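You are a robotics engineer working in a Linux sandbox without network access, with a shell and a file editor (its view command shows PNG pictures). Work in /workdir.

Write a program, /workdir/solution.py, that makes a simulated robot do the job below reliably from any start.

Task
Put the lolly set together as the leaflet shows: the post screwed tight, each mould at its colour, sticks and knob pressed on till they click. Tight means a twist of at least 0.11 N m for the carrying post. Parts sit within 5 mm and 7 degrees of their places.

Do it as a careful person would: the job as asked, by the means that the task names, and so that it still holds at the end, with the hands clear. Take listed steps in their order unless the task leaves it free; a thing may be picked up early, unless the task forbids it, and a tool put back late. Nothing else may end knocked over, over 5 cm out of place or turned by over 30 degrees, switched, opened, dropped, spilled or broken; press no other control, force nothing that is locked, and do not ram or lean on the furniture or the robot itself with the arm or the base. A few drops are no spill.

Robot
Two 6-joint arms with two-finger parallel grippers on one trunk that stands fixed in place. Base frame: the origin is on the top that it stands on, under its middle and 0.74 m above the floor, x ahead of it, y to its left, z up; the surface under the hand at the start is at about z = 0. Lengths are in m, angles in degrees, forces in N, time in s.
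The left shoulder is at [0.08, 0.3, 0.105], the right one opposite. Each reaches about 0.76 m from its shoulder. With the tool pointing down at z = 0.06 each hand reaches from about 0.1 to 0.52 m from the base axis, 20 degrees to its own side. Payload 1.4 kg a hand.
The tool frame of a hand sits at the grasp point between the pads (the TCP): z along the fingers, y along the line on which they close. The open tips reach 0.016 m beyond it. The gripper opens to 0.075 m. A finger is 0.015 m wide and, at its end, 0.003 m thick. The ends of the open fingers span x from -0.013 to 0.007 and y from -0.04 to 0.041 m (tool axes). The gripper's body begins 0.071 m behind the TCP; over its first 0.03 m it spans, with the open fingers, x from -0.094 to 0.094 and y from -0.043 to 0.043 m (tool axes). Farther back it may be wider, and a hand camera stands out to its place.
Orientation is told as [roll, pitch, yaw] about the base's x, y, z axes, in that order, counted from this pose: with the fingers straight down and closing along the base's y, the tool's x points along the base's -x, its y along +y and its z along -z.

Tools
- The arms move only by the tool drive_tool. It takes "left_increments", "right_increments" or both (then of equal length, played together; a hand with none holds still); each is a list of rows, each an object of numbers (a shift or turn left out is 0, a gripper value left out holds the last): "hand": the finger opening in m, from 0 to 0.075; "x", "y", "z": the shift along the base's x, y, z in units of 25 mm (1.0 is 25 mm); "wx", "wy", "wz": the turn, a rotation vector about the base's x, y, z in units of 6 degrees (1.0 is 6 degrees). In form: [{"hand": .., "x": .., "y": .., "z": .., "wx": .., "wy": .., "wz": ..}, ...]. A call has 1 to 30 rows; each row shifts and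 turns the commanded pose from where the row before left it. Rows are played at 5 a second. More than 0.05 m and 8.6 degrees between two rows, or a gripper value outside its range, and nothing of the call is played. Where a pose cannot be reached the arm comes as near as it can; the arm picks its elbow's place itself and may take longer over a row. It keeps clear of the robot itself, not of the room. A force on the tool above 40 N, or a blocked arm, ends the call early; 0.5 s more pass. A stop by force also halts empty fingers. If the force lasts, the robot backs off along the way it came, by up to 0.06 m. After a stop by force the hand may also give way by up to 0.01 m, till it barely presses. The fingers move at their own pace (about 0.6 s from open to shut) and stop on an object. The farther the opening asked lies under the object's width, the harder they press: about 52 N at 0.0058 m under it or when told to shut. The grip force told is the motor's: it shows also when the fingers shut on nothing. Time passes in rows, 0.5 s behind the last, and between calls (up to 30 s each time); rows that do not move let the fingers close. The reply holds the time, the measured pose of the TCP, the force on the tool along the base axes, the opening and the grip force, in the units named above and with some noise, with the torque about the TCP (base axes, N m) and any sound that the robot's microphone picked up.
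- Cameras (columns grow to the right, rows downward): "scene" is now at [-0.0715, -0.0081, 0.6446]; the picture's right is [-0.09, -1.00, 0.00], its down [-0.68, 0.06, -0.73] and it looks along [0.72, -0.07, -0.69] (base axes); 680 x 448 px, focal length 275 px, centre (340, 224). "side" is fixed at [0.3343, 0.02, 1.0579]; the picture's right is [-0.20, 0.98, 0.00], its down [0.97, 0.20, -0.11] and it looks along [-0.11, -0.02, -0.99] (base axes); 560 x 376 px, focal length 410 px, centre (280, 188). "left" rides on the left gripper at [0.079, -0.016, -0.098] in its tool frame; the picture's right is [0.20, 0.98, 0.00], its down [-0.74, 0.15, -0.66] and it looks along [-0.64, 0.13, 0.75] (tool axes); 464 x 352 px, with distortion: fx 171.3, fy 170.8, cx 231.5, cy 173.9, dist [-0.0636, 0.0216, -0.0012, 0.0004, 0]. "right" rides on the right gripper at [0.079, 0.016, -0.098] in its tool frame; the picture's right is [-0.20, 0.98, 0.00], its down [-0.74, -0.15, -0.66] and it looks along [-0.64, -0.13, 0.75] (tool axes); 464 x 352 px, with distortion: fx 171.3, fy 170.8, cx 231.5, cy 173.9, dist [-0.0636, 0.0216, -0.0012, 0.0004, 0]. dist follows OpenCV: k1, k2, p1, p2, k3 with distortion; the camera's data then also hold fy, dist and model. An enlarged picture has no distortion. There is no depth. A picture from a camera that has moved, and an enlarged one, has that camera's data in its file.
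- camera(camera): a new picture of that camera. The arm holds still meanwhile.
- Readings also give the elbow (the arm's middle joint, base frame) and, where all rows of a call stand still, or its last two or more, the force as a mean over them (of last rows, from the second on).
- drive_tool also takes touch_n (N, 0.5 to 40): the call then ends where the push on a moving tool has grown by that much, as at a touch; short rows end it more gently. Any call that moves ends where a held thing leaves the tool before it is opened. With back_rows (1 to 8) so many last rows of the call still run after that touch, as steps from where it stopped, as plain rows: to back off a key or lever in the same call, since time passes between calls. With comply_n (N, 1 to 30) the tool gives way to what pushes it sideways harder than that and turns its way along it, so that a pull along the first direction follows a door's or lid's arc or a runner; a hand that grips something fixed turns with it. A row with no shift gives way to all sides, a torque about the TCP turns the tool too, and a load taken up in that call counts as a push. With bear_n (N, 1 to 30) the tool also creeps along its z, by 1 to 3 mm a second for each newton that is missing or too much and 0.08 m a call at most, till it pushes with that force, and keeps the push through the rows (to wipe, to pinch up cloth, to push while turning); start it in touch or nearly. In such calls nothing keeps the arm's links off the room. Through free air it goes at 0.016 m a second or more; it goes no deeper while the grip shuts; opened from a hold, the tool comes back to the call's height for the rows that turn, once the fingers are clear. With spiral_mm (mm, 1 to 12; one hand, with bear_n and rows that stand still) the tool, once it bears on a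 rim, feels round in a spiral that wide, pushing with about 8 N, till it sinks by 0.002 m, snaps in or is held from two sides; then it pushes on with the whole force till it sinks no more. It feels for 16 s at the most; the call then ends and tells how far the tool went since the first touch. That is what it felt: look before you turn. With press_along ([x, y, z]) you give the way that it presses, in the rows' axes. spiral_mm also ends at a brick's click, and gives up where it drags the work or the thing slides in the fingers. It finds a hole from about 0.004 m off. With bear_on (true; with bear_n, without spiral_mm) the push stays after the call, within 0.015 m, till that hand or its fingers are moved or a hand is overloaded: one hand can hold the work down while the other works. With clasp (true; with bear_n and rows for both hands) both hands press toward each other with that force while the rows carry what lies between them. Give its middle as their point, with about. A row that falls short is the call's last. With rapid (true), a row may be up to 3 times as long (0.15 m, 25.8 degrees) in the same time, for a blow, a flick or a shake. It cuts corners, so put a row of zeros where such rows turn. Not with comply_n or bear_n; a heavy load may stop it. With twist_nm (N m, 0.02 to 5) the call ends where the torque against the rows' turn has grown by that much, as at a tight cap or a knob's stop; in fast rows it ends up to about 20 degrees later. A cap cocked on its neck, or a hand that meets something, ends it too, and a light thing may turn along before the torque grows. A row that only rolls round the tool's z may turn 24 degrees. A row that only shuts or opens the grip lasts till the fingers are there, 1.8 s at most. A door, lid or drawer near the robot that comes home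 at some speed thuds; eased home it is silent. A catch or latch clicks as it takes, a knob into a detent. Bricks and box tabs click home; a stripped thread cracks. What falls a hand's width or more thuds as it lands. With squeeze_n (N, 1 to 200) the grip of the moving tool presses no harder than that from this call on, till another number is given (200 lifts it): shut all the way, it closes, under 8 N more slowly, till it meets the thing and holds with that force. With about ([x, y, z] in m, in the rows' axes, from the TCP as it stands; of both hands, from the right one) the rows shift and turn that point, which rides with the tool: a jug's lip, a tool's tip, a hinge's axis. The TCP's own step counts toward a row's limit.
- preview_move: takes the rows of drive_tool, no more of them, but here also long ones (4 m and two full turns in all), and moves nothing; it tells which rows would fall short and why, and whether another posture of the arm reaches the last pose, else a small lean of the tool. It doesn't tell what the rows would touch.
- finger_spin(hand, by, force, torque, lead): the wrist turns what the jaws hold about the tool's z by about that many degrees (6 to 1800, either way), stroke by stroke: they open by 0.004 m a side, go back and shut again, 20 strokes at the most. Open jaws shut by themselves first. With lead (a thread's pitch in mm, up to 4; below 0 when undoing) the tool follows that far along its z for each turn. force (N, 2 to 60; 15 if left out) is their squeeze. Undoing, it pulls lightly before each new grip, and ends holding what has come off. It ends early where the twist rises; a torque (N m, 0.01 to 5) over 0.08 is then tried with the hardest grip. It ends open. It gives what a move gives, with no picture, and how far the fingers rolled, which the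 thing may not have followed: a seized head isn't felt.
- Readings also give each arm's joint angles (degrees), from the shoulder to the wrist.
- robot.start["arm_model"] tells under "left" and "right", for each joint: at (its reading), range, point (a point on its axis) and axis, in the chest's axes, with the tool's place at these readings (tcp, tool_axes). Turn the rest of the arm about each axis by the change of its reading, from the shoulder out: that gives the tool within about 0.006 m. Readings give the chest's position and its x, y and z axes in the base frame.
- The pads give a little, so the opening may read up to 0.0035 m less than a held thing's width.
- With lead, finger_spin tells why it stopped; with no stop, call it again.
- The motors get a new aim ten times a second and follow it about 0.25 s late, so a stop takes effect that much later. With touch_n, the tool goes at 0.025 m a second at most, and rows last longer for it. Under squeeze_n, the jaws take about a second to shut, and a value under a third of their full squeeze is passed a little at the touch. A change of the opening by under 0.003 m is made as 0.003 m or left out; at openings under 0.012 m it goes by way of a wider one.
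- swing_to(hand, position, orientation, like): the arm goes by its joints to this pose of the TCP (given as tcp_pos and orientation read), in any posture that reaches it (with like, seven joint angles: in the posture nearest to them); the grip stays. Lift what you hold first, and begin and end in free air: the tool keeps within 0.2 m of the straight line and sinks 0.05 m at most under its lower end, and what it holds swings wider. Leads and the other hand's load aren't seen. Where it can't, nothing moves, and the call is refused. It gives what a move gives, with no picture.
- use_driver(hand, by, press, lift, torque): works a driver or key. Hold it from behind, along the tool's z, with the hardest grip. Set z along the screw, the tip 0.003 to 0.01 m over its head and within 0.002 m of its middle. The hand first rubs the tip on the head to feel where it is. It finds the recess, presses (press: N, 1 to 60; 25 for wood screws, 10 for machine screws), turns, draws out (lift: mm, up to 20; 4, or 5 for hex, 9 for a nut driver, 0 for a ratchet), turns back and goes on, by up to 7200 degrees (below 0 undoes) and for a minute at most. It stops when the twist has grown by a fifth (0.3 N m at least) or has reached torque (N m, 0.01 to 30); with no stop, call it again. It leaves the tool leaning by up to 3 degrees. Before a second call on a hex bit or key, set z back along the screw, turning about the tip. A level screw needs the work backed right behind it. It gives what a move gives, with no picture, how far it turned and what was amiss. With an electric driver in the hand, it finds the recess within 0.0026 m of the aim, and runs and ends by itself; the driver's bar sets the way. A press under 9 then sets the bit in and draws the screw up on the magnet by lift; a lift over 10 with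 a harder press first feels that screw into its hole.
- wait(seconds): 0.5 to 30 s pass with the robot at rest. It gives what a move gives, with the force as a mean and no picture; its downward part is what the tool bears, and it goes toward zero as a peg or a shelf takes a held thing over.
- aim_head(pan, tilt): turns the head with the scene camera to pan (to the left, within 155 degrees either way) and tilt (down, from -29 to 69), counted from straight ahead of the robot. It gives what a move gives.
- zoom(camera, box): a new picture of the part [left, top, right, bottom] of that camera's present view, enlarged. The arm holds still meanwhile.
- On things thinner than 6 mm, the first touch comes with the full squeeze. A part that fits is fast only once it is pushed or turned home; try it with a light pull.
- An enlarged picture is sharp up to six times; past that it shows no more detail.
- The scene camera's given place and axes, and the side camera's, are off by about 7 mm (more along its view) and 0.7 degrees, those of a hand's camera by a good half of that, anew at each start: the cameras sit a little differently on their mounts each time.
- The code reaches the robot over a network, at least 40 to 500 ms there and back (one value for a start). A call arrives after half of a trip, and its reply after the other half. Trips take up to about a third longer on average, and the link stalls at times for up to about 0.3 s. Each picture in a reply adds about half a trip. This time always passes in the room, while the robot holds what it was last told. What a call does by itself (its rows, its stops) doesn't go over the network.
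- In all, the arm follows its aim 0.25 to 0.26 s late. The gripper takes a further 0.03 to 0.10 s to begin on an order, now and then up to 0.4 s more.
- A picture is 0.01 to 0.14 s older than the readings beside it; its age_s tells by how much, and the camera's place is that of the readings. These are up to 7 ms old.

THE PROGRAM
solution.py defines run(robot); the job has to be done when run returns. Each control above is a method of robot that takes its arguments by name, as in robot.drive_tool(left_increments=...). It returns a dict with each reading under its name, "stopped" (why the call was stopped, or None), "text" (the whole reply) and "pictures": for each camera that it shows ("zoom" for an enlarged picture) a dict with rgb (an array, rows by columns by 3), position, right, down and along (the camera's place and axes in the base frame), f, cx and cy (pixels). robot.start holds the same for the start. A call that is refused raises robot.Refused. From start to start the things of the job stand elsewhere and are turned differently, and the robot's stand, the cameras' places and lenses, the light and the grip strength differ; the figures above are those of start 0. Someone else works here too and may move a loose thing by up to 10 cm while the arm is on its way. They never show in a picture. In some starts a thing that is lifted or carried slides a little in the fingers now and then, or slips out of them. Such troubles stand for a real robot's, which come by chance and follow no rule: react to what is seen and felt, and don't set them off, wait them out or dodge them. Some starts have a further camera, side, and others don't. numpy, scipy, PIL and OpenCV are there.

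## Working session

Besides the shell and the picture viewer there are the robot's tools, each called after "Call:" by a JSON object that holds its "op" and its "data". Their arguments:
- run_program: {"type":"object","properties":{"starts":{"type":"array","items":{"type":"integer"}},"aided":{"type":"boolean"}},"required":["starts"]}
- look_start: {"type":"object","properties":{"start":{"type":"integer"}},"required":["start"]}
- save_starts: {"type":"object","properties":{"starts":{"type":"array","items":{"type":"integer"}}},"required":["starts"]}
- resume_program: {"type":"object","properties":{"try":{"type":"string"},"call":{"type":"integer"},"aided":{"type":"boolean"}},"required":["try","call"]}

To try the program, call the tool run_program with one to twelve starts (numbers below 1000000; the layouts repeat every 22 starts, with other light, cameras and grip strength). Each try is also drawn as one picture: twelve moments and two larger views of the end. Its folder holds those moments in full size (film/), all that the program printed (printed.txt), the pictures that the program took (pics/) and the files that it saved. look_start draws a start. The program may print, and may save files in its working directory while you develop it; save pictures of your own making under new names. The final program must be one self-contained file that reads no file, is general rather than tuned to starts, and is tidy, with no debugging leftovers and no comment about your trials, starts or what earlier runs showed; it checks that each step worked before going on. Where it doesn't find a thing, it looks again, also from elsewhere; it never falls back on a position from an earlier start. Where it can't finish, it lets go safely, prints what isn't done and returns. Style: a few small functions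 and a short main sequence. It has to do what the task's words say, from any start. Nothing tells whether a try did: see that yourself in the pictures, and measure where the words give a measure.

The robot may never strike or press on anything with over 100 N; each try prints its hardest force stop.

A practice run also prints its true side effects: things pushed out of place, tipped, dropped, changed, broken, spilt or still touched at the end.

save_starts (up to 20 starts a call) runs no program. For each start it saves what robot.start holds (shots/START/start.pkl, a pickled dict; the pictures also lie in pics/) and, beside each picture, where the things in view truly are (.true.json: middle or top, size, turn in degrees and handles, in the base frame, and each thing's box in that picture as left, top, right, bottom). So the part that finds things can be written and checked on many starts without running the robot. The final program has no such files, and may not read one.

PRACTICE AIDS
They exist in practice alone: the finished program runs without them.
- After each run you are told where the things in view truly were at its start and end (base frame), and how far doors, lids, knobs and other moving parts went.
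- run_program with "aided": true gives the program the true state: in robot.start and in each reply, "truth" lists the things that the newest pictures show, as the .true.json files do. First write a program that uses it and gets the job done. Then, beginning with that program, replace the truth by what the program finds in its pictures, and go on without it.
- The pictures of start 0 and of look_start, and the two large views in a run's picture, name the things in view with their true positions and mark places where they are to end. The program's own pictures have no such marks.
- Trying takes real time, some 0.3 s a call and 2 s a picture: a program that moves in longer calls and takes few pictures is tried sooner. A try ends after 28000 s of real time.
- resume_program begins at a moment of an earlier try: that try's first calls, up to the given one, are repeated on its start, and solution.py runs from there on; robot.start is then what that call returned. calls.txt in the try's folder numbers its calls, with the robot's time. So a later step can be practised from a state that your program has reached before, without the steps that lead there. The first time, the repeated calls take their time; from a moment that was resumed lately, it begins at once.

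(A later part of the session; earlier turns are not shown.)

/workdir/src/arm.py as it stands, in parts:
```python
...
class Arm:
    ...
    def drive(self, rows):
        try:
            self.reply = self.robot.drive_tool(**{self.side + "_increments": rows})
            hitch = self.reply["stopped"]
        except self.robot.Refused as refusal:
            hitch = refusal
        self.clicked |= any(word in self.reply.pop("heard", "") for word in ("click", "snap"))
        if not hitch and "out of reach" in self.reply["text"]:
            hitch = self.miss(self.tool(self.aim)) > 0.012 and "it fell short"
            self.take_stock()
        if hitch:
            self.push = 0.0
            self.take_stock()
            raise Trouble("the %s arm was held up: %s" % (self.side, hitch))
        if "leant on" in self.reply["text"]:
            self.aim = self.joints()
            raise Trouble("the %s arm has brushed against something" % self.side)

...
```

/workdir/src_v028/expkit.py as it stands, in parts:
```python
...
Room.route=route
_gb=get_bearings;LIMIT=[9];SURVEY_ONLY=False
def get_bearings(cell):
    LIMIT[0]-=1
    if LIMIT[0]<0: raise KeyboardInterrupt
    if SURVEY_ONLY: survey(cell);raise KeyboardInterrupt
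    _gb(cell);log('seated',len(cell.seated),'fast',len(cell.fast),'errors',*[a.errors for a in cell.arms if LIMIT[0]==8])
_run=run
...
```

```bash
cd /workdir; sed -i 's/self.reply.pop("heard", "")/self.reply.get("heard", "")/' src/arm.py; python mock.py 7 | cut -c1-600; sed -i 's/LIMIT=\[9\]/LIMIT=[20]/; s/LIMIT\[0\]==8/LIMIT[0]==19/' src/expkit.py; ./build.sh main devkit expkit; cp -r src src_v029
```

```text
7 cpu 35s sim 1855s calls 669 pp:r25 pp:l25 kk:r40 kk:r25 |(231 -51 y28 t0) kk:l40 kk:r30 ym:l45 om:l50 rm:l20 |(261 9 y148 t0) kk:r40 ys:r20 os:r55 rs:r15 |(251 -41 y-153 t0) kk:l40 pm:l35 bm:l50 gm:l30 |(261 9 y-32 t0) kk:r40 ps:r20 bs:r45 gs:r20 
   The lolly set is put together.
```

Call:
{"op": "run_program", "data": {"starts": [221,222,223,224,227,228,229,230,231,232,236,238]}}

```text
start 221: the program ran to its end; ended at 3240 s after 1484 calls; force stops 0; side effects: none; picture: runs/029_start221/film.png
truly, at the start (base frame, m): lolly stand middle [0.388, -0.01, 0.023], turned 101.0 degrees; red lolly mould middle [0.401, 0.262, 0.049], turned -94.0 degrees; orange lolly mould middle [0.316, 0.193, 0.049], turned -94.0 degrees; yellow lolly mould middle [0.405, 0.336, 0.049], turned -94.0 degrees; green lolly mould middle [0.321, 0.267, 0.049], turned -94.0 degrees; blue lolly mould middle [0.396, 0.188, 0.049], turned -94.0 degrees; purple lolly mould middle [0.325, 0.341, 0.049], turned -94.0 degrees; carrying post middle [0.439, -0.333, 0.072], turned -91.0 degrees; ball knob middle [0.441, -0.243, 0.056], turned -91.0 degrees; red lolly stick middle [0.276, -0.359, 0.056], turned -91.0 degrees; orange lolly stick middle [0.356, -0.361, 0.056], turned -91.0 degrees; yellow lolly stick middle [0.279, -0.211, 0.056], turned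 -91.0 degrees; green lolly stick middle [0.357, -0.287, 0.056], turned -91.0 degrees; blue lolly stick middle [0.277, -0.285, 0.056], turned -91.0 degrees; purple lolly stick middle [0.359, -0.213, 0.056], turned -91.0 degrees; tall drainer middle [0.362, -0.287, 0.032], turned -91.0 degrees
truly, at the end (base frame, m): lolly stand middle [0.204, -0.061, 0.023], turned 22.0 degrees; red lolly mould middle [0.12, -0.051, 0.051], turned -158.0 degrees; orange lolly mould middle [0.178, -0.028, 0.066], turned -158.0 degrees; yellow lolly mould middle [0.254, 0.004, 0.05], turned -158.0 degrees; green lolly mould middle [0.32, 0.267, 0.049], turned -94.0 degrees; blue lolly mould middle [0.395, 0.188, 0.049], turned -94.0 degrees; purple lolly mould middle [0.325, 0.341, 0.049], turned -94.0 degrees; carrying post middle [0.204, -0.061, 0.102], turned -153.0 degrees; ball knob middle [0.204, -0.061, 0.182], turned -119.0 degrees; red lolly stick middle [0.275, -0.359, 0.056], turned -91.0 degrees; orange lolly stick middle [0.155, -0.031, 0.102], turned -158.0 degrees; yellow lolly stick middle [0.254, 0.003, 0.086], turned -158.0 degrees; green lolly stick middle [0.356, -0.287, 0.056], turned -91.0 degrees; blue lolly stick middle [0.276, -0.285, 0.056], turned -91.0 degrees; purple lolly stick middle [0.358, -0.213, 0.056], turned -91.0 degrees; coffee beans jar middle [0.4, -0.54, 0.22], turned 90.0 degrees
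Looking again, because the orange stick is not where it was
Looking again, because there is no way to take the orange mould anywhere
Looking again, because the orange mould is not where it was
Looking again, because there is no way to take the orange mould anywhere
Looking again, because there is no way to take the orange mould anywhere
Looking again, because there is no way to take the orange mould anywhere
Looking again, because the orange mould is not where it was
Looking again, because there is no way to take the orange mould anywhere
Looking again, because there is no way to take the orange mould anywhere
Looking again, because the orange mould is not where it was
Looking again, because there is no way to take the orange mould anywhere
Looking again, because there is no way to take the orange mould anywhere
Looking again, because there is no way to take the orange mould anywhere
Looking again, because there is no way to take the orange mould anywhere
Looking again, because there is no way to take the orange mould anywhere
Looking again, because the orange mould is not where it was
Looking again, because the orange mould is not where it was
Looking again, because there is no way to take the orange mould anywhere
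Looking again, because there is no way to take the orange mould anywhere
Looking again, because there is no way to take the orange mould anywhere
Not done: orange mould, orange stick, red stick, purple mould, blue mould, green mould, purple stick, blue stick, green stick

start 222: the program ran to its end; ended at 3172 s after 1582 calls; force stops 0; side effects: none; picture: runs/029_start222/film.png
truly, at the start (base frame, m): lolly stand middle [0.315, -0.048, 0.023], turned 2.0 degrees; red lolly mould middle [0.389, 0.264, 0.049], turned -91.0 degrees; orange lolly mould middle [0.309, 0.191, 0.049], turned -91.0 degrees; yellow lolly mould middle [0.39, 0.338, 0.049], turned -91.0 degrees; green lolly mould middle [0.309, 0.265, 0.049], turned -91.0 degrees; blue lolly mould middle [0.388, 0.19, 0.049], turned -91.0 degrees; purple lolly mould middle [0.31, 0.339, 0.049], turned -91.0 degrees; carrying post middle [0.44, -0.318, 0.072], turned -98.0 degrees; ball knob middle [0.448, -0.23, 0.056], turned -96.0 degrees; red lolly stick middle [0.273, -0.33, 0.056], turned -96.0 degrees; orange lolly stick middle [0.352, -0.339, 0.056], turned -96.0 degrees; yellow lolly stick middle [0.29, -0.183, 0.056], turned -96.0 degrees; green lolly stick middle [0.361, -0.265, 0.056], turned -96.0 degrees; blue lolly stick middle [0.281, -0.256, 0.056], turned -96.0 degrees; purple lolly stick middle [0.369, -0.192, 0.056], turned -96.0 degrees; tall drainer middle [0.366, -0.266, 0.032], turned -96.0 degrees
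truly, at the end (base frame, m): lolly stand middle [0.203, 0.059, 0.023], turned -23.0 degrees; red lolly mould middle [0.152, 0.123, 0.05], turned 157.0 degrees; orange lolly mould middle [0.218, 0.096, 0.05], turned 157.0 degrees; yellow lolly mould middle [0.285, 0.067, 0.05], turned 158.0 degrees; green lolly mould middle [0.122, 0.049, 0.05], turned 157.0 degrees; blue lolly mould middle [0.188, 0.022, 0.05], turned -22.0 degrees; purple lolly mould middle [0.14, -0.07, 0.044], turned -21.0 degrees; carrying post middle [0.203, 0.059, 0.102], turned -110.0 degrees; ball knob middle [0.203, 0.059, 0.182], turned -8.0 degrees; red lolly stick middle [0.152, 0.123, 0.086], turned 157.0 degrees; orange lolly stick middle [0.218, 0.096, 0.086], turned 157.0 degrees; yellow lolly stick middle [0.286, 0.067, 0.087], turned 158.0 degrees; green lolly stick middle [0.364, -0.265, 0.056], turned -98.0 degrees; blue lolly stick middle [0.285, -0.254, 0.056], turned -98.0 degrees; purple lolly stick middle [0.141, -0.071, 0.082], turned 160.0 degrees; coffee beans jar middle [0.4, -0.54, 0.22], turned 90.0 degrees
Looking again, because the purple stick has slid in the fingers
Looking again, because the purple mould has still to be found
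Looking again, because the purple stick is not where it was
Looking again, because the purple stick has still to be found
Looking again, because the purple stick is nowhere to be seen
Looking again, because the purple stick is nowhere to be seen
Looking again, because the purple mould is not where it was
Looking again, because there is no way to take the purple mould anywhere
Looking again, because there is no way to take the purple mould anywhere
Looking again, because there is no way to take the purple mould anywhere
Looking again, because there is no way to take the purple mould anywhere
Looking again, because there is no way to take the purple mould anywhere
Looking again, because there is no way to take the purple mould anywhere
Looking again, because there is no way to take the purple mould anywhere
Looking again, because there is no way to take the purple mould anywhere
Looking again, because there is no way to take the purple mould anywhere
Looking again, because there is no way to take the purple mould anywhere
Looking again, because there is no way to take the purple mould anywhere
Looking again, because there is no way to take the purple mould anywhere
Looking again, because there is no way to take the purple mould anywhere
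Not done: purple mould, purple stick, blue stick, green stick

start 223: the program ran to its end; ended at 3667 s after 1623 calls; force stops 0; side effects: none; picture: runs/029_start223/film.png
truly, at the start (base frame, m): lolly stand middle [0.366, 0.015, 0.023], turned 177.0 degrees; red lolly mould middle [0.392, 0.265, 0.049], turned -94.0 degrees; orange lolly mould middle [0.308, 0.197, 0.049], turned -94.0 degrees; yellow lolly mould middle [0.397, 0.339, 0.049], turned -94.0 degrees; green lolly mould middle [0.312, 0.27, 0.049], turned -94.0 degrees; blue lolly mould middle [0.387, 0.191, 0.049], turned -94.0 degrees; purple lolly mould middle [0.317, 0.344, 0.049], turned -94.0 degrees; carrying post middle [0.45, -0.304, 0.072], turned -88.0 degrees; ball knob middle [0.447, -0.214, 0.056], turned -88.0 degrees; red lolly stick middle [0.246, -0.398, 0.02], turned -11.0 degrees; orange lolly stick middle [0.368, -0.335, 0.056], turned -88.0 degrees; yellow lolly stick middle [0.283, -0.19, 0.056], turned -88.0 degrees; green lolly stick middle [0.365, -0.261, 0.056], turned -88.0 degrees; blue lolly stick middle [0.285, -0.264, 0.056], turned -88.0 degrees; purple lolly stick middle [0.363, -0.187, 0.056], turned -88.0 degrees; tall drainer middle [0.37, -0.261, 0.032], turned -88.0 degrees
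truly, at the end (base frame, m): lolly stand middle [0.373, 0.011, 0.023], turned 77.0 degrees; red lolly mould middle [0.318, -0.05, 0.05], turned -103.0 degrees; orange lolly mould middle [0.334, 0.021, 0.05], turned -103.0 degrees; yellow lolly mould middle [0.238, 0.074, 0.013], turned 155.0 degrees; green lolly mould middle [0.311, 0.27, 0.049], turned -94.0 degrees; blue lolly mould middle [0.386, 0.192, 0.049], turned -94.0 degrees; purple lolly mould middle [0.316, 0.344, 0.049], turned -94.0 degrees; carrying post middle [0.373, 0.011, 0.102], turned -139.0 degrees; ball knob middle [0.373, 0.011, 0.182], turned -161.0 degrees; red lolly stick middle [0.244, -0.397, 0.02], turned -8.0 degrees; orange lolly stick middle [0.362, -0.34, 0.056], turned -87.0 degrees; yellow lolly stick middle [0.218, 0.031, 0.016], turned -24.0 degrees; green lolly stick middle [0.356, -0.267, 0.056], turned -87.0 degrees; blue lolly stick middle [0.277, -0.271, 0.056], turned -87.0 degrees; purple lolly stick middle [0.355, -0.192, 0.056], turned -87.0 degrees; coffee beans jar middle [0.4, -0.54, 0.22], turned 90.0 degrees
truly, parts that move: nutcracker lever turns from 0 (shut) to 87 (open) degrees: -0 at the start, -0 to -0 on the way, -0 at the end
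Looking again, because the yellow stick has slid in the fingers
Looking again, because the yellow mould has still to be found
Looking again, because the yellow mould is not where it was
Looking again, because the yellow stick has slid in the fingers
Looking again, because the yellow mould has still to be found
Looking again, because the yellow stick is nowhere to be seen
Looking again, because the yellow stick is nowhere to be seen
Looking again, because the yellow stick is nowhere to be seen
Looking again, because the fingers missed the yellow mould
Looking again, because the yellow mould has shifted in the fingers
Looking again, because the yellow mould has shifted in the fingers
Looking again, because the yellow mould has shifted in the fingers
Looking again, because the yellow mould has shifted in the fingers
Looking again, because the yellow mould has shifted in the fingers
Looking again, because the yellow mould has shifted in the fingers
Looking again, because the yellow mould has shifted in the fingers
Looking again, because the yellow mould has shifted in the fingers
Looking again, because the yellow mould has shifted in the fingers
Looking again, because the yellow mould has shifted in the fingers
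Looking again, because the yellow mould has shifted in the fingers
Not done: yellow mould, yellow stick, orange stick, red stick, purple mould, blue mould, green mould, purple stick, blue stick, green stick

start 224: the program ran to its end; ended at 5959 s after 2524 calls; force stops 0; side effects: none; picture: runs/029_start224/film.png
truly, at the start (base frame, m): lolly stand middle [0.382, 0.003, 0.023], turned -159.0 degrees; red lolly mould middle [0.402, 0.243, 0.049], turned -88.0 degrees; orange lolly mould middle [0.325, 0.166, 0.049], turned -88.0 degrees; yellow lolly mould middle [0.399, 0.317, 0.049], turned -88.0 degrees; green lolly mould middle [0.322, 0.24, 0.049], turned -88.0 degrees; blue lolly mould middle [0.405, 0.169, 0.049], turned -88.0 degrees; purple lolly mould middle [0.276, 0.263, 0.044], turned -87.0 degrees; carrying post middle [0.414, -0.334, 0.072], turned -104.0 degrees; ball knob middle [0.436, -0.247, 0.056], turned -104.0 degrees; red lolly stick middle [0.249, -0.323, 0.056], turned -104.0 degrees; orange lolly stick middle [0.326, -0.342, 0.056], turned -104.0 degrees; yellow lolly stick middle [0.284, -0.179, 0.056], turned -104.0 degrees; green lolly stick middle [0.344, -0.271, 0.056], turned -104.0 degrees; blue lolly stick middle [0.267, -0.251, 0.056], turned -104.0 degrees; purple lolly stick middle [0.362, -0.199, 0.056], turned -104.0 degrees; tall drainer middle [0.349, -0.272, 0.032], turned -104.0 degrees
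truly, at the end (base frame, m): lolly stand middle [0.344, 0.003, 0.023], turned -157.0 degrees; red lolly mould middle [0.425, -0.005, 0.05], turned 23.0 degrees; orange lolly mould middle [0.359, -0.034, 0.05], turned 23.0 degrees; yellow lolly mould middle [0.294, -0.062, 0.05], turned 24.0 degrees; green lolly mould middle [0.321, 0.24, 0.049], turned -88.0 degrees; blue lolly mould middle [0.404, 0.169, 0.049], turned -87.0 degrees; purple lolly mould middle [0.174, -0.116, 0.022], turned -79.0 degrees; carrying post middle [0.344, 0.003, 0.102], turned -66.0 degrees; ball knob middle [0.344, 0.003, 0.182], turned -86.0 degrees; red lolly stick middle [0.425, -0.005, 0.086], turned 24.0 degrees; orange lolly stick middle [0.359, -0.035, 0.086], turned 24.0 degrees; yellow lolly stick middle [0.293, -0.062, 0.086], turned 24.0 degrees; green lolly stick middle [0.344, -0.271, 0.056], turned -104.0 degrees; blue lolly stick middle [0.266, -0.251, 0.056], turned -104.0 degrees; purple lolly stick middle [0.361, -0.199, 0.056], turned -104.0 degrees; coffee beans jar middle [0.4, -0.54, 0.22], turned 90.0 degrees
Looking again, because the knob is not where it was
Looking again, because the yellow stick is not where it was
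Looking again, because the purple mould has slid in the fingers
Looking again, because the purple mould is not where it was
Looking again, because the purple mould does not come down where it should
Looking again, because the purple mould does not come down where it should
Looking again, because the purple mould does not come down where it should
Looking again, because the purple mould does not come down where it should
Looking again, because the purple mould does not come down where it should
Looking again, because the purple mould does not come down where it should
Looking again, because the purple mould does not come down where it should
Looking again, because the purple mould does not come down where it should
Looking again, because the purple mould does not come down where it should
Looking again, because the purple mould does not come down where it should
Looking again, because the purple mould does not come down where it should
Looking again, because the purple mould does not come down where it should
Looking again, because the purple mould does not come down where it should
Looking again, because the purple mould does not come down where it should
Looking again, because the purple mould does not come down where it should
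Looking again, because the purple mould does not come down where it should
Not done: purple mould, blue mould, green mould, purple stick, blue stick, green stick

start 227: the program ran to its end; ended at 1540 s after 757 calls; force stops 0; side effects: ls stick yellow is still touched; picture: runs/029_start227/film.png
truly, at the start (base frame, m): lolly stand middle [0.311, -0.021, 0.023], turned -175.0 degrees; red lolly mould middle [0.388, 0.226, 0.049], turned -80.0 degrees; orange lolly mould middle [0.322, 0.139, 0.049], turned -80.0 degrees; yellow lolly mould middle [0.374, 0.299, 0.049], turned -80.0 degrees; green lolly mould middle [0.309, 0.212, 0.049], turned -80.0 degrees; blue lolly mould middle [0.401, 0.153, 0.049], turned -80.0 degrees; purple lolly mould middle [0.275, 0.37, 0.044], turned -52.0 degrees; carrying post middle [0.426, -0.329, 0.072], turned -99.0 degrees; ball knob middle [0.44, -0.24, 0.056], turned -99.0 degrees; red lolly stick middle [0.261, -0.334, 0.056], turned -99.0 degrees; orange lolly stick middle [0.34, -0.346, 0.056], turned -99.0 degrees; yellow lolly stick middle [0.283, -0.187, 0.056], turned -99.0 degrees; green lolly stick middle [0.351, -0.272, 0.056], turned -99.0 degrees; blue lolly stick middle [0.272, -0.261, 0.056], turned -99.0 degrees; purple lolly stick middle [0.362, -0.199, 0.056], turned -99.0 degrees; tall drainer middle [0.356, -0.273, 0.032], turned -99.0 degrees
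truly, at the end (base frame, m): lolly stand middle [0.232, 0.022, 0.023], turned 149.0 degrees; red lolly mould middle [0.273, -0.049, 0.05], turned -31.0 degrees; orange lolly mould middle [0.211, -0.011, 0.05], turned -31.0 degrees; yellow lolly mould middle [0.316, -0.205, 0.076], turned -106.0 degrees; green lolly mould middle [0.308, 0.212, 0.049], turned -80.0 degrees; blue lolly mould middle [0.4, 0.153, 0.049], turned -80.0 degrees; purple lolly mould middle [0.275, 0.37, 0.044], turned -52.0 degrees; carrying post middle [0.232, 0.022, 0.102], turned -116.0 degrees; ball knob middle [0.232, 0.022, 0.182], turned -19.0 degrees; red lolly stick middle [0.273, -0.333, 0.056], turned -101.0 degrees; orange lolly stick middle [0.352, -0.347, 0.056], turned -101.0 degrees; yellow lolly stick middle [0.301, -0.368, 0.352], turned -103.0 degrees; green lolly stick middle [0.366, -0.275, 0.056], turned -101.0 degrees; blue lolly stick middle [0.287, -0.26, 0.056], turned -101.0 degrees; purple lolly stick middle [0.38, -0.202, 0.056], turned -101.0 degrees; nutcracker lever middle [0.22, -0.584, 0.369], turned to -0.0 degrees (shut 0.0, open 87.0)
truly, parts that move: nutcracker lever turns from 0 (shut) to 87 (open) degrees: -0 at the start, -0 to -0 on the way, -0 at the end
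Looking again, because the yellow stick has slid in the fingers
Looking again, because the right arm does not get where it should
Looking again, because there is no way to take the yellow stick anywhere
Looking again, because there is no way to take the yellow stick anywhere
Looking again, because there is no way to take the yellow stick anywhere
Looking again, because there is no way to take the yellow stick anywhere
Looking again, because there is no way to take the yellow stick anywhere
Looking again, because there is no way to take the yellow stick anywhere
Looking again, because there is no way to take the yellow stick anywhere
Looking again, because there is no way to take the yellow stick anywhere
Looking again, because there is no way to take the yellow stick anywhere
Looking again, because there is no way to take the yellow stick anywhere
Looking again, because there is no way to take the yellow stick anywhere
Looking again, because there is no way to take the yellow stick anywhere
Looking again, because there is no way to take the yellow stick anywhere
Looking again, because there is no way to take the yellow stick anywhere
Looking again, because there is no way to take the yellow stick anywhere
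Looking again, because there is no way to take the yellow stick anywhere
Looking again, because there is no way to take the yellow stick anywhere
Looking again, because there is no way to take the yellow stick anywhere
The right arm stays where it is, because there is no room to lay the yellow stick aside
Not done: yellow mould, yellow stick, orange stick, red stick, purple mould, blue mould, green mould, purple stick, blue stick, green stick

start 228: the program ran to its end; ended at 1706 s after 829 calls; force stops 0; side effects: ls stick yellow is still touched; picture: runs/029_start228/film.png
truly, at the start (base frame, m): lolly stand middle [0.338, 0.002, 0.023], turned -91.0 degrees; red lolly mould middle [0.4, 0.245, 0.049], turned -90.0 degrees; orange lolly mould middle [0.32, 0.171, 0.049], turned -90.0 degrees; yellow lolly mould middle [0.4, 0.319, 0.049], turned -90.0 degrees; green lolly mould middle [0.32, 0.245, 0.049], turned -90.0 degrees; blue lolly mould middle [0.4, 0.171, 0.049], turned -90.0 degrees; purple lolly mould middle [0.276, 0.365, 0.044], turned 68.0 degrees; carrying post middle [0.427, -0.324, 0.072], turned -100.0 degrees; ball knob middle [0.443, -0.236, 0.056], turned -100.0 degrees; red lolly stick middle [0.262, -0.324, 0.056], turned -100.0 degrees; orange lolly stick middle [0.341, -0.338, 0.056], turned -100.0 degrees; yellow lolly stick middle [0.288, -0.178, 0.056], turned -100.0 degrees; green lolly stick middle [0.354, -0.265, 0.056], turned -100.0 degrees; blue lolly stick middle [0.275, -0.251, 0.056], turned -100.0 degrees; purple lolly stick middle [0.367, -0.192, 0.056], turned -100.0 degrees; tall drainer middle [0.359, -0.266, 0.032], turned -100.0 degrees
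truly, at the end (base frame, m): lolly stand middle [0.244, 0.004, 0.023], turned 146.0 degrees; red lolly mould middle [0.281, -0.07, 0.05], turned -34.0 degrees; orange lolly mould middle [0.222, -0.029, 0.05], turned -34.0 degrees; yellow lolly mould middle [0.332, -0.219, 0.076], turned -136.0 degrees; green lolly mould middle [0.319, 0.245, 0.049], turned -90.0 degrees; blue lolly mould middle [0.4, 0.171, 0.049], turned -90.0 degrees; purple lolly mould middle [0.276, 0.365, 0.044], turned 68.0 degrees; carrying post middle [0.244, 0.004, 0.102], turned -169.0 degrees; ball knob middle [0.244, 0.004, 0.182], turned -126.0 degrees; red lolly stick middle [0.28, -0.325, 0.056], turned -104.0 degrees; orange lolly stick middle [0.358, -0.344, 0.056], turned -104.0 degrees; yellow lolly stick middle [0.309, -0.368, 0.358], turned -105.0 degrees; green lolly stick middle [0.376, -0.273, 0.056], turned -104.0 degrees; blue lolly stick middle [0.298, -0.253, 0.056], turned -104.0 degrees; purple lolly stick middle [0.396, -0.201, 0.056], turned -104.0 degrees; nutcracker lever middle [0.22, -0.584, 0.369], turned to -0.0 degrees (shut 0.0, open 87.0)
truly, parts that move: nutcracker lever turns from 0 (shut) to 87 (open) degrees: -0 at the start, -0 to -0 on the way, -0 at the end
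Looking again, because the yellow stick has slid in the fingers
Looking again, because there is no room to lay the yellow stick aside
Looking again, because there is no room to lay the yellow stick aside
Looking again, because there is no room to lay the yellow stick aside
Looking again, because there is no room to lay the yellow stick aside
Looking again, because there is no room to lay the yellow stick aside
Looking again, because there is no room to lay the yellow stick aside
Looking again, because there is no room to lay the yellow stick aside
Looking again, because there is no room to lay the yellow stick aside
Looking again, because there is no room to lay the yellow stick aside
Looking again, because there is no room to lay the yellow stick aside
Looking again, because there is no room to lay the yellow stick aside
Looking again, because the right arm does not get where it should
Looking again, because there is no way to take the yellow stick anywhere
Looking again, because there is no way to take the yellow stick anywhere
Looking again, because there is no way to take the yellow stick anywhere
Looking again, because there is no way to take the yellow stick anywhere
Looking again, because there is no way to take the yellow stick anywhere
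Looking again, because there is no way to take the yellow stick anywhere
Looking again, because there is no way to take the yellow stick anywhere
The right arm stays where it is, because there is no room to lay the yellow stick aside
Not done: yellow mould, yellow stick, orange stick, red stick, purple mould, blue mould, green mould, purple stick, blue stick, green stick

start 229: the program ran to its end; ended at 3377 s after 1406 calls; force stops 0; side effects: none; picture: runs/029_start229/film.png
truly, at the start (base frame, m): lolly stand middle [0.33, -0.001, 0.023], turned 1.0 degrees; red lolly mould middle [0.389, 0.229, 0.049], turned -92.0 degrees; orange lolly mould middle [0.307, 0.157, 0.049], turned -92.0 degrees; yellow lolly mould middle [0.391, 0.303, 0.049], turned -92.0 degrees; green lolly mould middle [0.309, 0.231, 0.049], turned -92.0 degrees; blue lolly mould middle [0.387, 0.155, 0.049], turned -92.0 degrees; purple lolly mould middle [0.311, 0.305, 0.049], turned -92.0 degrees; carrying post middle [0.442, -0.307, 0.072], turned -94.0 degrees; ball knob middle [0.448, -0.217, 0.056], turned -94.0 degrees; red lolly stick middle [0.277, -0.324, 0.056], turned -94.0 degrees; orange lolly stick middle [0.357, -0.33, 0.056], turned -94.0 degrees; yellow lolly stick middle [0.288, -0.177, 0.056], turned -94.0 degrees; green lolly stick middle [0.362, -0.256, 0.056], turned -94.0 degrees; blue lolly stick middle [0.282, -0.25, 0.056], turned -94.0 degrees; purple lolly stick middle [0.368, -0.182, 0.056], turned -94.0 degrees; tall drainer middle [0.367, -0.257, 0.032], turned -94.0 degrees
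truly, at the end (base frame, m): lolly stand middle [0.206, -0.06, 0.023], turned 29.0 degrees; red lolly mould middle [0.123, -0.062, 0.05], turned -151.0 degrees; orange lolly mould middle [0.187, -0.026, 0.05], turned -151.0 degrees; yellow lolly mould middle [0.179, 0.12, 0.013], turned 91.0 degrees; green lolly mould middle [0.309, 0.231, 0.049], turned -92.0 degrees; blue lolly mould middle [0.387, 0.155, 0.049], turned -91.0 degrees; purple lolly mould middle [0.311, 0.305, 0.049], turned -92.0 degrees; carrying post middle [0.206, -0.06, 0.102], turned -56.0 degrees; ball knob middle [0.206, -0.06, 0.182], turned 29.0 degrees; red lolly stick middle [0.277, -0.326, 0.056], turned -94.0 degrees; orange lolly stick middle [0.357, -0.332, 0.056], turned -94.0 degrees; yellow lolly stick middle [0.226, 0.122, 0.016], turned 93.0 degrees; green lolly stick middle [0.361, -0.258, 0.056], turned -94.0 degrees; blue lolly stick middle [0.282, -0.252, 0.056], turned -94.0 degrees; purple lolly stick middle [0.367, -0.184, 0.056], turned -95.0 degrees; coffee beans jar middle [0.4, -0.54, 0.22], turned 90.0 degrees
Looking again, because the yellow stick has slid in the fingers
Looking again, because the right arm does not get where it should
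Looking again, because the right arm does not get where it should
Looking again, because the yellow mould has still to be found
Looking again, because the fingers missed the yellow mould
Looking again, because the fingers missed the yellow mould
Looking again, because the fingers missed the yellow mould
Looking again, because the yellow mould has still to be found
Looking again, because the fingers missed the yellow mould
Looking again, because the yellow mould is not where it was
Looking again, because the fingers missed the yellow mould
Looking again, because the fingers missed the yellow mould
Looking again, because the fingers missed the yellow mould
Looking again, because the fingers missed the yellow mould
Looking again, because the fingers missed the yellow mould
Looking again, because the fingers missed the yellow mould
Looking again, because the fingers missed the yellow mould
Looking again, because the yellow mould is not where it was
Looking again, because there is no free way for the right arm
Looking again, because the fingers missed the yellow mould
Not done: yellow mould, yellow stick, orange stick, red stick, purple mould, blue mould, green mould, purple stick, blue stick, green stick

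start 230: the program ran to its end; ended at 2606 s after 1098 calls; force stops 0; side effects: none; picture: runs/029_start230/film.png
truly, at the start (base frame, m): lolly stand middle [0.391, 0.044, 0.023], turned 180.0 degrees; red lolly mould middle [0.398, 0.26, 0.049], turned -84.0 degrees; orange lolly mould middle [0.325, 0.178, 0.049], turned -84.0 degrees; yellow lolly mould middle [0.39, 0.333, 0.049], turned -84.0 degrees; green lolly mould middle [0.318, 0.252, 0.049], turned -84.0 degrees; blue lolly mould middle [0.405, 0.186, 0.049], turned -84.0 degrees; purple lolly mould middle [0.311, 0.325, 0.049], turned -84.0 degrees; carrying post middle [0.434, -0.342, 0.072], turned -96.0 degrees; ball knob middle [0.443, -0.253, 0.056], turned -95.0 degrees; red lolly stick middle [0.269, -0.356, 0.056], turned -95.0 degrees; orange lolly stick middle [0.349, -0.364, 0.056], turned -95.0 degrees; yellow lolly stick middle [0.283, -0.209, 0.056], turned -95.0 degrees; green lolly stick middle [0.356, -0.29, 0.056], turned -95.0 degrees; blue lolly stick middle [0.276, -0.283, 0.056], turned -95.0 degrees; purple lolly stick middle [0.363, -0.216, 0.056], turned -95.0 degrees; tall drainer middle [0.361, -0.29, 0.032], turned -95.0 degrees
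truly, at the end (base frame, m): lolly stand middle [0.313, -0.028, 0.023], turned 145.0 degrees; red lolly mould middle [0.349, -0.101, 0.05], turned -36.0 degrees; orange lolly mould middle [0.29, -0.06, 0.05], turned -35.0 degrees; yellow lolly mould middle [0.232, -0.017, 0.051], turned 144.0 degrees; green lolly mould middle [0.317, 0.252, 0.049], turned -84.0 degrees; blue lolly mould middle [0.404, 0.186, 0.049], turned -84.0 degrees; purple lolly mould middle [0.31, 0.325, 0.049], turned -84.0 degrees; carrying post middle [0.313, -0.028, 0.102], turned -120.0 degrees; ball knob middle [0.313, -0.028, 0.182], turned -43.0 degrees; red lolly stick middle [0.269, -0.356, 0.056], turned -95.0 degrees; orange lolly stick middle [0.349, -0.364, 0.056], turned -95.0 degrees; yellow lolly stick middle [0.237, -0.006, 0.094], turned 144.0 degrees; green lolly stick middle [0.355, -0.29, 0.056], turned -95.0 degrees; blue lolly stick middle [0.276, -0.283, 0.056], turned -95.0 degrees; purple lolly stick middle [0.362, -0.216, 0.056], turned -95.0 degrees; coffee beans jar middle [0.4, -0.54, 0.22], turned 90.0 degrees
Looking again, because the yellow stick has slid in the fingers
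Looking again, because the yellow mould has still to be found
Looking again, because there is no free way for the right arm
Looking again, because there is no free way for the right arm
Looking again, because the yellow stick has slid in the fingers
Looking again, because the yellow mould has still to be found
Looking again, because the yellow mould has still to be found
Looking again, because the right arm does not get where it should
Looking again, because there is no way to take the yellow stick anywhere
Looking again, because there is no way to take the yellow stick anywhere
Looking again, because there is no way to take the yellow stick anywhere
Looking again, because there is no way to take the yellow stick anywhere
Looking again, because there is no way to take the yellow stick anywhere
Looking again, because there is no way to take the yellow stick anywhere
Looking again, because there is no way to take the yellow stick anywhere
Looking again, because there is no way to take the yellow stick anywhere
Looking again, because there is no way to take the yellow stick anywhere
Looking again, because there is no way to take the yellow stick anywhere
Looking again, because there is no way to take the yellow stick anywhere
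Looking again, because there is no way to take the yellow stick anywhere
Not done: yellow stick, orange stick, red stick, purple mould, blue mould, green mould, purple stick, blue stick, green stick

start 231: the program ran to its end; ended at 3097 s after 1180 calls; force stops 0; side effects: none; picture: runs/029_start231/film.png
truly, at the start (base frame, m): lolly stand middle [0.328, -0.055, 0.023], turned 73.0 degrees; red lolly mould middle [0.35, 0.195, 0.049], turned -90.0 degrees; orange lolly mould middle [0.27, 0.121, 0.049], turned -90.0 degrees; yellow lolly mould middle [0.374, 0.32, 0.044], turned 174.0 degrees; green lolly mould middle [0.224, 0.226, 0.044], turned -98.0 degrees; blue lolly mould middle [0.35, 0.121, 0.049], turned -90.0 degrees; purple lolly mould middle [0.27, 0.269, 0.049], turned -90.0 degrees; carrying post middle [0.398, -0.36, 0.072], turned -90.0 degrees; ball knob middle [0.398, -0.27, 0.056], turned -90.0 degrees; red lolly stick middle [0.16, -0.415, 0.02], turned -111.0 degrees; orange lolly stick middle [0.315, -0.389, 0.056], turned -90.0 degrees; yellow lolly stick middle [0.235, -0.241, 0.056], turned -90.0 degrees; green lolly stick middle [0.315, -0.315, 0.056], turned -90.0 degrees; blue lolly stick middle [0.235, -0.315, 0.056], turned -90.0 degrees; purple lolly stick middle [0.315, -0.241, 0.056], turned -90.0 degrees; tall drainer middle [0.32, -0.315, 0.032], turned -90.0 degrees
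truly, at the end (base frame, m): lolly stand middle [0.349, -0.059, 0.023], turned -54.0 degrees; red lolly mould middle [0.339, 0.023, 0.05], turned 127.0 degrees; orange lolly mould middle [0.382, -0.036, 0.05], turned 126.0 degrees; yellow lolly mould middle [0.423, -0.095, 0.05], turned -54.0 degrees; green lolly mould middle [0.273, -0.024, 0.05], turned 126.0 degrees; blue lolly mould middle [0.316, -0.082, 0.05], turned -54.0 degrees; purple lolly mould middle [0.359, -0.141, 0.05], turned 126.0 degrees; carrying post middle [0.349, -0.059, 0.102], turned -139.0 degrees; ball knob middle [0.349, -0.059, 0.182], turned -170.0 degrees; red lolly stick middle [0.339, 0.023, 0.086], turned -53.0 degrees; orange lolly stick middle [0.381, -0.036, 0.086], turned 126.0 degrees; yellow lolly stick middle [0.423, -0.095, 0.087], turned 125.0 degrees; green lolly stick middle [0.274, -0.024, 0.086], turned -54.0 degrees; blue lolly stick middle [0.316, -0.081, 0.086], turned -54.0 degrees; purple lolly stick middle [0.359, -0.141, 0.086], turned -53.0 degrees; coffee beans jar middle [0.35, -0.59, 0.22], turned 90.0 degrees
Looking again, because the green mould has slid in the fingers
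The lolly set is put together.

start 232: the program ran to its end; ended at 3897 s after 1625 calls; force stops 1, the hardest at 43 N; side effects: none; picture: runs/029_start232/film.png
truly, at the start (base frame, m): lolly stand middle [0.393, -0.015, 0.023], turned 96.0 degrees; red lolly mould middle [0.4, 0.245, 0.049], turned -90.0 degrees; orange lolly mould middle [0.278, 0.208, 0.044], turned -91.0 degrees; yellow lolly mould middle [0.4, 0.319, 0.049], turned -90.0 degrees; green lolly mould middle [0.32, 0.245, 0.049], turned -90.0 degrees; blue lolly mould middle [0.4, 0.171, 0.049], turned -90.0 degrees; purple lolly mould middle [0.32, 0.319, 0.049], turned -90.0 degrees; carrying post middle [0.448, -0.31, 0.072], turned -90.0 degrees; ball knob middle [0.448, -0.22, 0.056], turned -90.0 degrees; red lolly stick middle [0.285, -0.339, 0.056], turned -90.0 degrees; orange lolly stick middle [0.365, -0.339, 0.056], turned -90.0 degrees; yellow lolly stick middle [0.196, -0.131, 0.02], turned -59.0 degrees; green lolly stick middle [0.365, -0.265, 0.056], turned -90.0 degrees; blue lolly stick middle [0.285, -0.265, 0.056], turned -90.0 degrees; purple lolly stick middle [0.365, -0.191, 0.056], turned -90.0 degrees; tall drainer middle [0.37, -0.265, 0.032], turned -90.0 degrees
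truly, at the end (base frame, m): lolly stand middle [0.355, -0.005, 0.023], turned 30.0 degrees; red lolly mould middle [0.273, -0.006, 0.05], turned -150.0 degrees; orange lolly mould middle [0.185, 0.125, 0.014], turned -92.0 degrees; yellow lolly mould middle [0.397, 0.066, 0.05], turned -150.0 degrees; green lolly mould middle [0.351, 0.244, 0.026], turned -90.0 degrees; blue lolly mould middle [0.399, 0.171, 0.049], turned -90.0 degrees; purple lolly mould middle [0.319, 0.319, 0.049], turned -90.0 degrees; carrying post middle [0.355, -0.005, 0.102], turned -146.0 degrees; ball knob middle [0.355, -0.005, 0.182], turned -87.0 degrees; red lolly stick middle [0.284, -0.339, 0.056], turned -90.0 degrees; orange lolly stick middle [0.223, 0.123, 0.016], turned -91.0 degrees; yellow lolly stick middle [0.397, 0.065, 0.086], turned 30.0 degrees; green lolly stick middle [0.364, -0.265, 0.056], turned -90.0 degrees; blue lolly stick middle [0.284, -0.265, 0.056], turned -90.0 degrees; purple lolly stick middle [0.365, -0.191, 0.056], turned -90.0 degrees; coffee beans jar middle [0.4, -0.54, 0.22], turned 90.0 degrees
Looking again, because the orange stick has still to be found
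Looking again, because the fingers missed the orange mould
Looking again, because the fingers missed the orange mould
Looking again, because the stand has moved
Looking again, because the left arm was held up: stopped in row 5 (left hand): the held thing left the tool; the commanded pose is now the measured one
Looking again, because the fingers missed the orange mould
Looking again, because the fingers missed the orange mould
Looking again, because the fingers missed the orange mould
Looking again, because the fingers missed the orange mould
Looking again, because the fingers missed the orange mould
Looking again, because the fingers missed the orange mould
Looking again, because the fingers missed the orange mould
Looking again, because the fingers missed the orange mould
Looking again, because the fingers missed the orange mould
Looking again, because the orange mould has shifted in the fingers
Looking again, because the orange mould has shifted in the fingers
Looking again, because a pose is out of the left arm's reach
Looking again, because the orange mould has still to be found
Looking again, because the orange mould is not where it was
Looking again, because the right arm was held up: stopped in row 1 (right hand): the force on the tool passed its limit at 43 N (the readings are from after the stop); the commanded pose is now the measured one
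Not done: orange mould, orange stick, red stick, purple mould, blue mould, green mould, purple stick, blue stick, green stick

start 236: the program ran to its end; ended at 1659 s after 766 calls; force stops 0; side effects: ls stick yellow is still touched; picture: runs/029_start236/film.png
truly, at the start (base frame, m): lolly stand middle [0.334, -0.007, 0.023], turned -148.0 degrees; red lolly mould middle [0.4, 0.245, 0.049], turned -90.0 degrees; orange lolly mould middle [0.32, 0.171, 0.049], turned -90.0 degrees; yellow lolly mould middle [0.4, 0.319, 0.049], turned -90.0 degrees; green lolly mould middle [0.32, 0.245, 0.049], turned -90.0 degrees; blue lolly mould middle [0.4, 0.171, 0.049], turned -90.0 degrees; purple lolly mould middle [0.32, 0.319, 0.049], turned -90.0 degrees; carrying post middle [0.436, -0.308, 0.072], turned -94.0 degrees; ball knob middle [0.442, -0.218, 0.056], turned -94.0 degrees; red lolly stick middle [0.271, -0.326, 0.056], turned -94.0 degrees; orange lolly stick middle [0.351, -0.331, 0.056], turned -94.0 degrees; yellow lolly stick middle [0.282, -0.178, 0.056], turned -94.0 degrees; green lolly stick middle [0.356, -0.258, 0.056], turned -94.0 degrees; blue lolly stick middle [0.277, -0.252, 0.056], turned -94.0 degrees; purple lolly stick middle [0.362, -0.184, 0.056], turned -94.0 degrees; tall drainer middle [0.361, -0.258, 0.032], turned -94.0 degrees
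truly, at the end (base frame, m): lolly stand middle [0.26, 0.012, 0.023], turned 138.0 degrees; red lolly mould middle [0.286, -0.066, 0.05], turned -41.0 degrees; orange lolly mould middle [0.233, -0.018, 0.05], turned -42.0 degrees; yellow lolly mould middle [0.309, -0.351, 0.284], turned -100.0 degrees; green lolly mould middle [0.318, 0.245, 0.049], turned -90.0 degrees; blue lolly mould middle [0.399, 0.171, 0.049], turned -90.0 degrees; purple lolly mould middle [0.318, 0.319, 0.049], turned -90.0 degrees; carrying post middle [0.26, 0.012, 0.102], turned -128.0 degrees; ball knob middle [0.26, 0.012, 0.182], turned -93.0 degrees; red lolly stick middle [0.271, -0.326, 0.056], turned -94.0 degrees; orange lolly stick middle [0.351, -0.331, 0.056], turned -94.0 degrees; yellow lolly stick middle [0.286, -0.348, 0.322], turned -102.0 degrees; green lolly stick middle [0.356, -0.257, 0.056], turned -94.0 degrees; blue lolly stick middle [0.276, -0.252, 0.056], turned -94.0 degrees; purple lolly stick middle [0.361, -0.184, 0.056], turned -94.0 degrees; nutcracker lever middle [0.22, -0.584, 0.369], turned to -0.0 degrees (shut 0.0, open 87.0)
truly, parts that move: nutcracker lever turns from 0 (shut) to 87 (open) degrees: -0 at the start, -0 to -0 on the way, -0 at the end
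Looking again, because the yellow stick has slid in the fingers
Looking again, because there is no room to lay the yellow stick aside
Looking again, because there is no room to lay the yellow stick aside
Looking again, because the right arm does not get where it should
Looking again, because there is no room to lay the yellow stick aside
Looking again, because there is no room to lay the yellow stick aside
Looking again, because there is no room to lay the yellow stick aside
Looking again, because there is no room to lay the yellow stick aside
Looking again, because there is no room to lay the yellow stick aside
Looking again, because there is no room to lay the yellow stick aside
Looking again, because there is no room to lay the yellow stick aside
Looking again, because there is no room to lay the yellow stick aside
Looking again, because there is no room to lay the yellow stick aside
Looking again, because there is no room to lay the yellow stick aside
Looking again, because there is no room to lay the yellow stick aside
Looking again, because there is no room to lay the yellow stick aside
Looking again, because there is no room to lay the yellow stick aside
Looking again, because there is no room to lay the yellow stick aside
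Looking again, because there is no room to lay the yellow stick aside
Looking again, because there is no room to lay the yellow stick aside
The right arm stays where it is, because there is no room to lay the yellow stick aside
Not done: yellow mould, yellow stick, orange stick, red stick, purple mould, blue mould, green mould, purple stick, blue stick, green stick

start 238: the program ran to its end; ended at 3073 s after 1507 calls; force stops 0; side effects: none; picture: runs/029_start238/film.png
truly, at the start (base frame, m): lolly stand middle [0.405, 0.014, 0.023], turned -177.0 degrees; red lolly mould middle [0.4, 0.222, 0.049], turned -91.0 degrees; orange lolly mould middle [0.319, 0.149, 0.049], turned -91.0 degrees; yellow lolly mould middle [0.401, 0.296, 0.049], turned -91.0 degrees; green lolly mould middle [0.32, 0.223, 0.049], turned -91.0 degrees; blue lolly mould middle [0.399, 0.148, 0.049], turned -91.0 degrees; purple lolly mould middle [0.321, 0.297, 0.049], turned -91.0 degrees; carrying post middle [0.431, -0.291, 0.072], turned -95.0 degrees; ball knob middle [0.44, -0.202, 0.056], turned -96.0 degrees; red lolly stick middle [0.265, -0.303, 0.056], turned -96.0 degrees; orange lolly stick middle [0.345, -0.311, 0.056], turned -96.0 degrees; yellow lolly stick middle [0.281, -0.156, 0.056], turned -96.0 degrees; green lolly stick middle [0.353, -0.238, 0.056], turned -96.0 degrees; blue lolly stick middle [0.273, -0.23, 0.056], turned -96.0 degrees; purple lolly stick middle [0.36, -0.164, 0.056], turned -96.0 degrees; tall drainer middle [0.358, -0.238, 0.032], turned -96.0 degrees
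truly, at the end (base frame, m): lolly stand middle [0.224, 0.038, 0.023], turned -25.0 degrees; red lolly mould middle [0.176, 0.105, 0.05], turned 155.0 degrees; orange lolly mould middle [0.241, 0.074, 0.05], turned 155.0 degrees; yellow lolly mould middle [0.307, 0.045, 0.05], turned 155.0 degrees; green lolly mould middle [0.378, -0.189, 0.061], turned -112.0 degrees; blue lolly mould middle [0.208, 0.001, 0.05], turned -25.0 degrees; purple lolly mould middle [0.272, -0.029, 0.05], turned -25.0 degrees; carrying post middle [0.224, 0.038, 0.102], turned 68.0 degrees; ball knob middle [0.224, 0.038, 0.182], turned 66.0 degrees; red lolly stick middle [0.176, 0.105, 0.086], turned 155.0 degrees; orange lolly stick middle [0.242, 0.074, 0.086], turned 156.0 degrees; yellow lolly stick middle [0.307, 0.044, 0.086], turned 155.0 degrees; green lolly stick middle [0.326, -0.066, 0.02], turned -69.0 degrees; blue lolly stick middle [0.208, 0.001, 0.086], turned -24.0 degrees; purple lolly stick middle [0.273, -0.029, 0.086], turned -25.0 degrees; coffee beans jar middle [0.4, -0.54, 0.22], turned 90.0 degrees
Looking again, because the left arm was held up: stopped in row 10 (left hand): the held thing left the tool; the commanded pose is now the measured one
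Looking again, because there is no free way for the left arm
Looking again, because the green stick has slid in the fingers
Looking again, because the right arm does not get where it should
Looking again, because the right arm does not get where it should
Looking again, because the right arm does not get where it should
Looking again, because the tall rack is not where it was
Looking again, because the tall rack is not where it was
Looking again, because the tall rack is not where it was
Looking again, because the tall rack is not where it was
Looking again, because the tall rack is not where it was
Looking again, because the tall rack is not where it was
Looking again, because the tall rack is not where it was
Looking again, because the tall rack is not where it was
Looking again, because the tall rack is not where it was
Looking again, because the tall rack is not where it was
Looking again, because the tall rack is not where it was
Looking again, because the tall rack is not where it was
Looking again, because the tall rack is not where it was
Looking again, because the tall rack is not where it was
Not done: yellow mould, green mould, green stick
```

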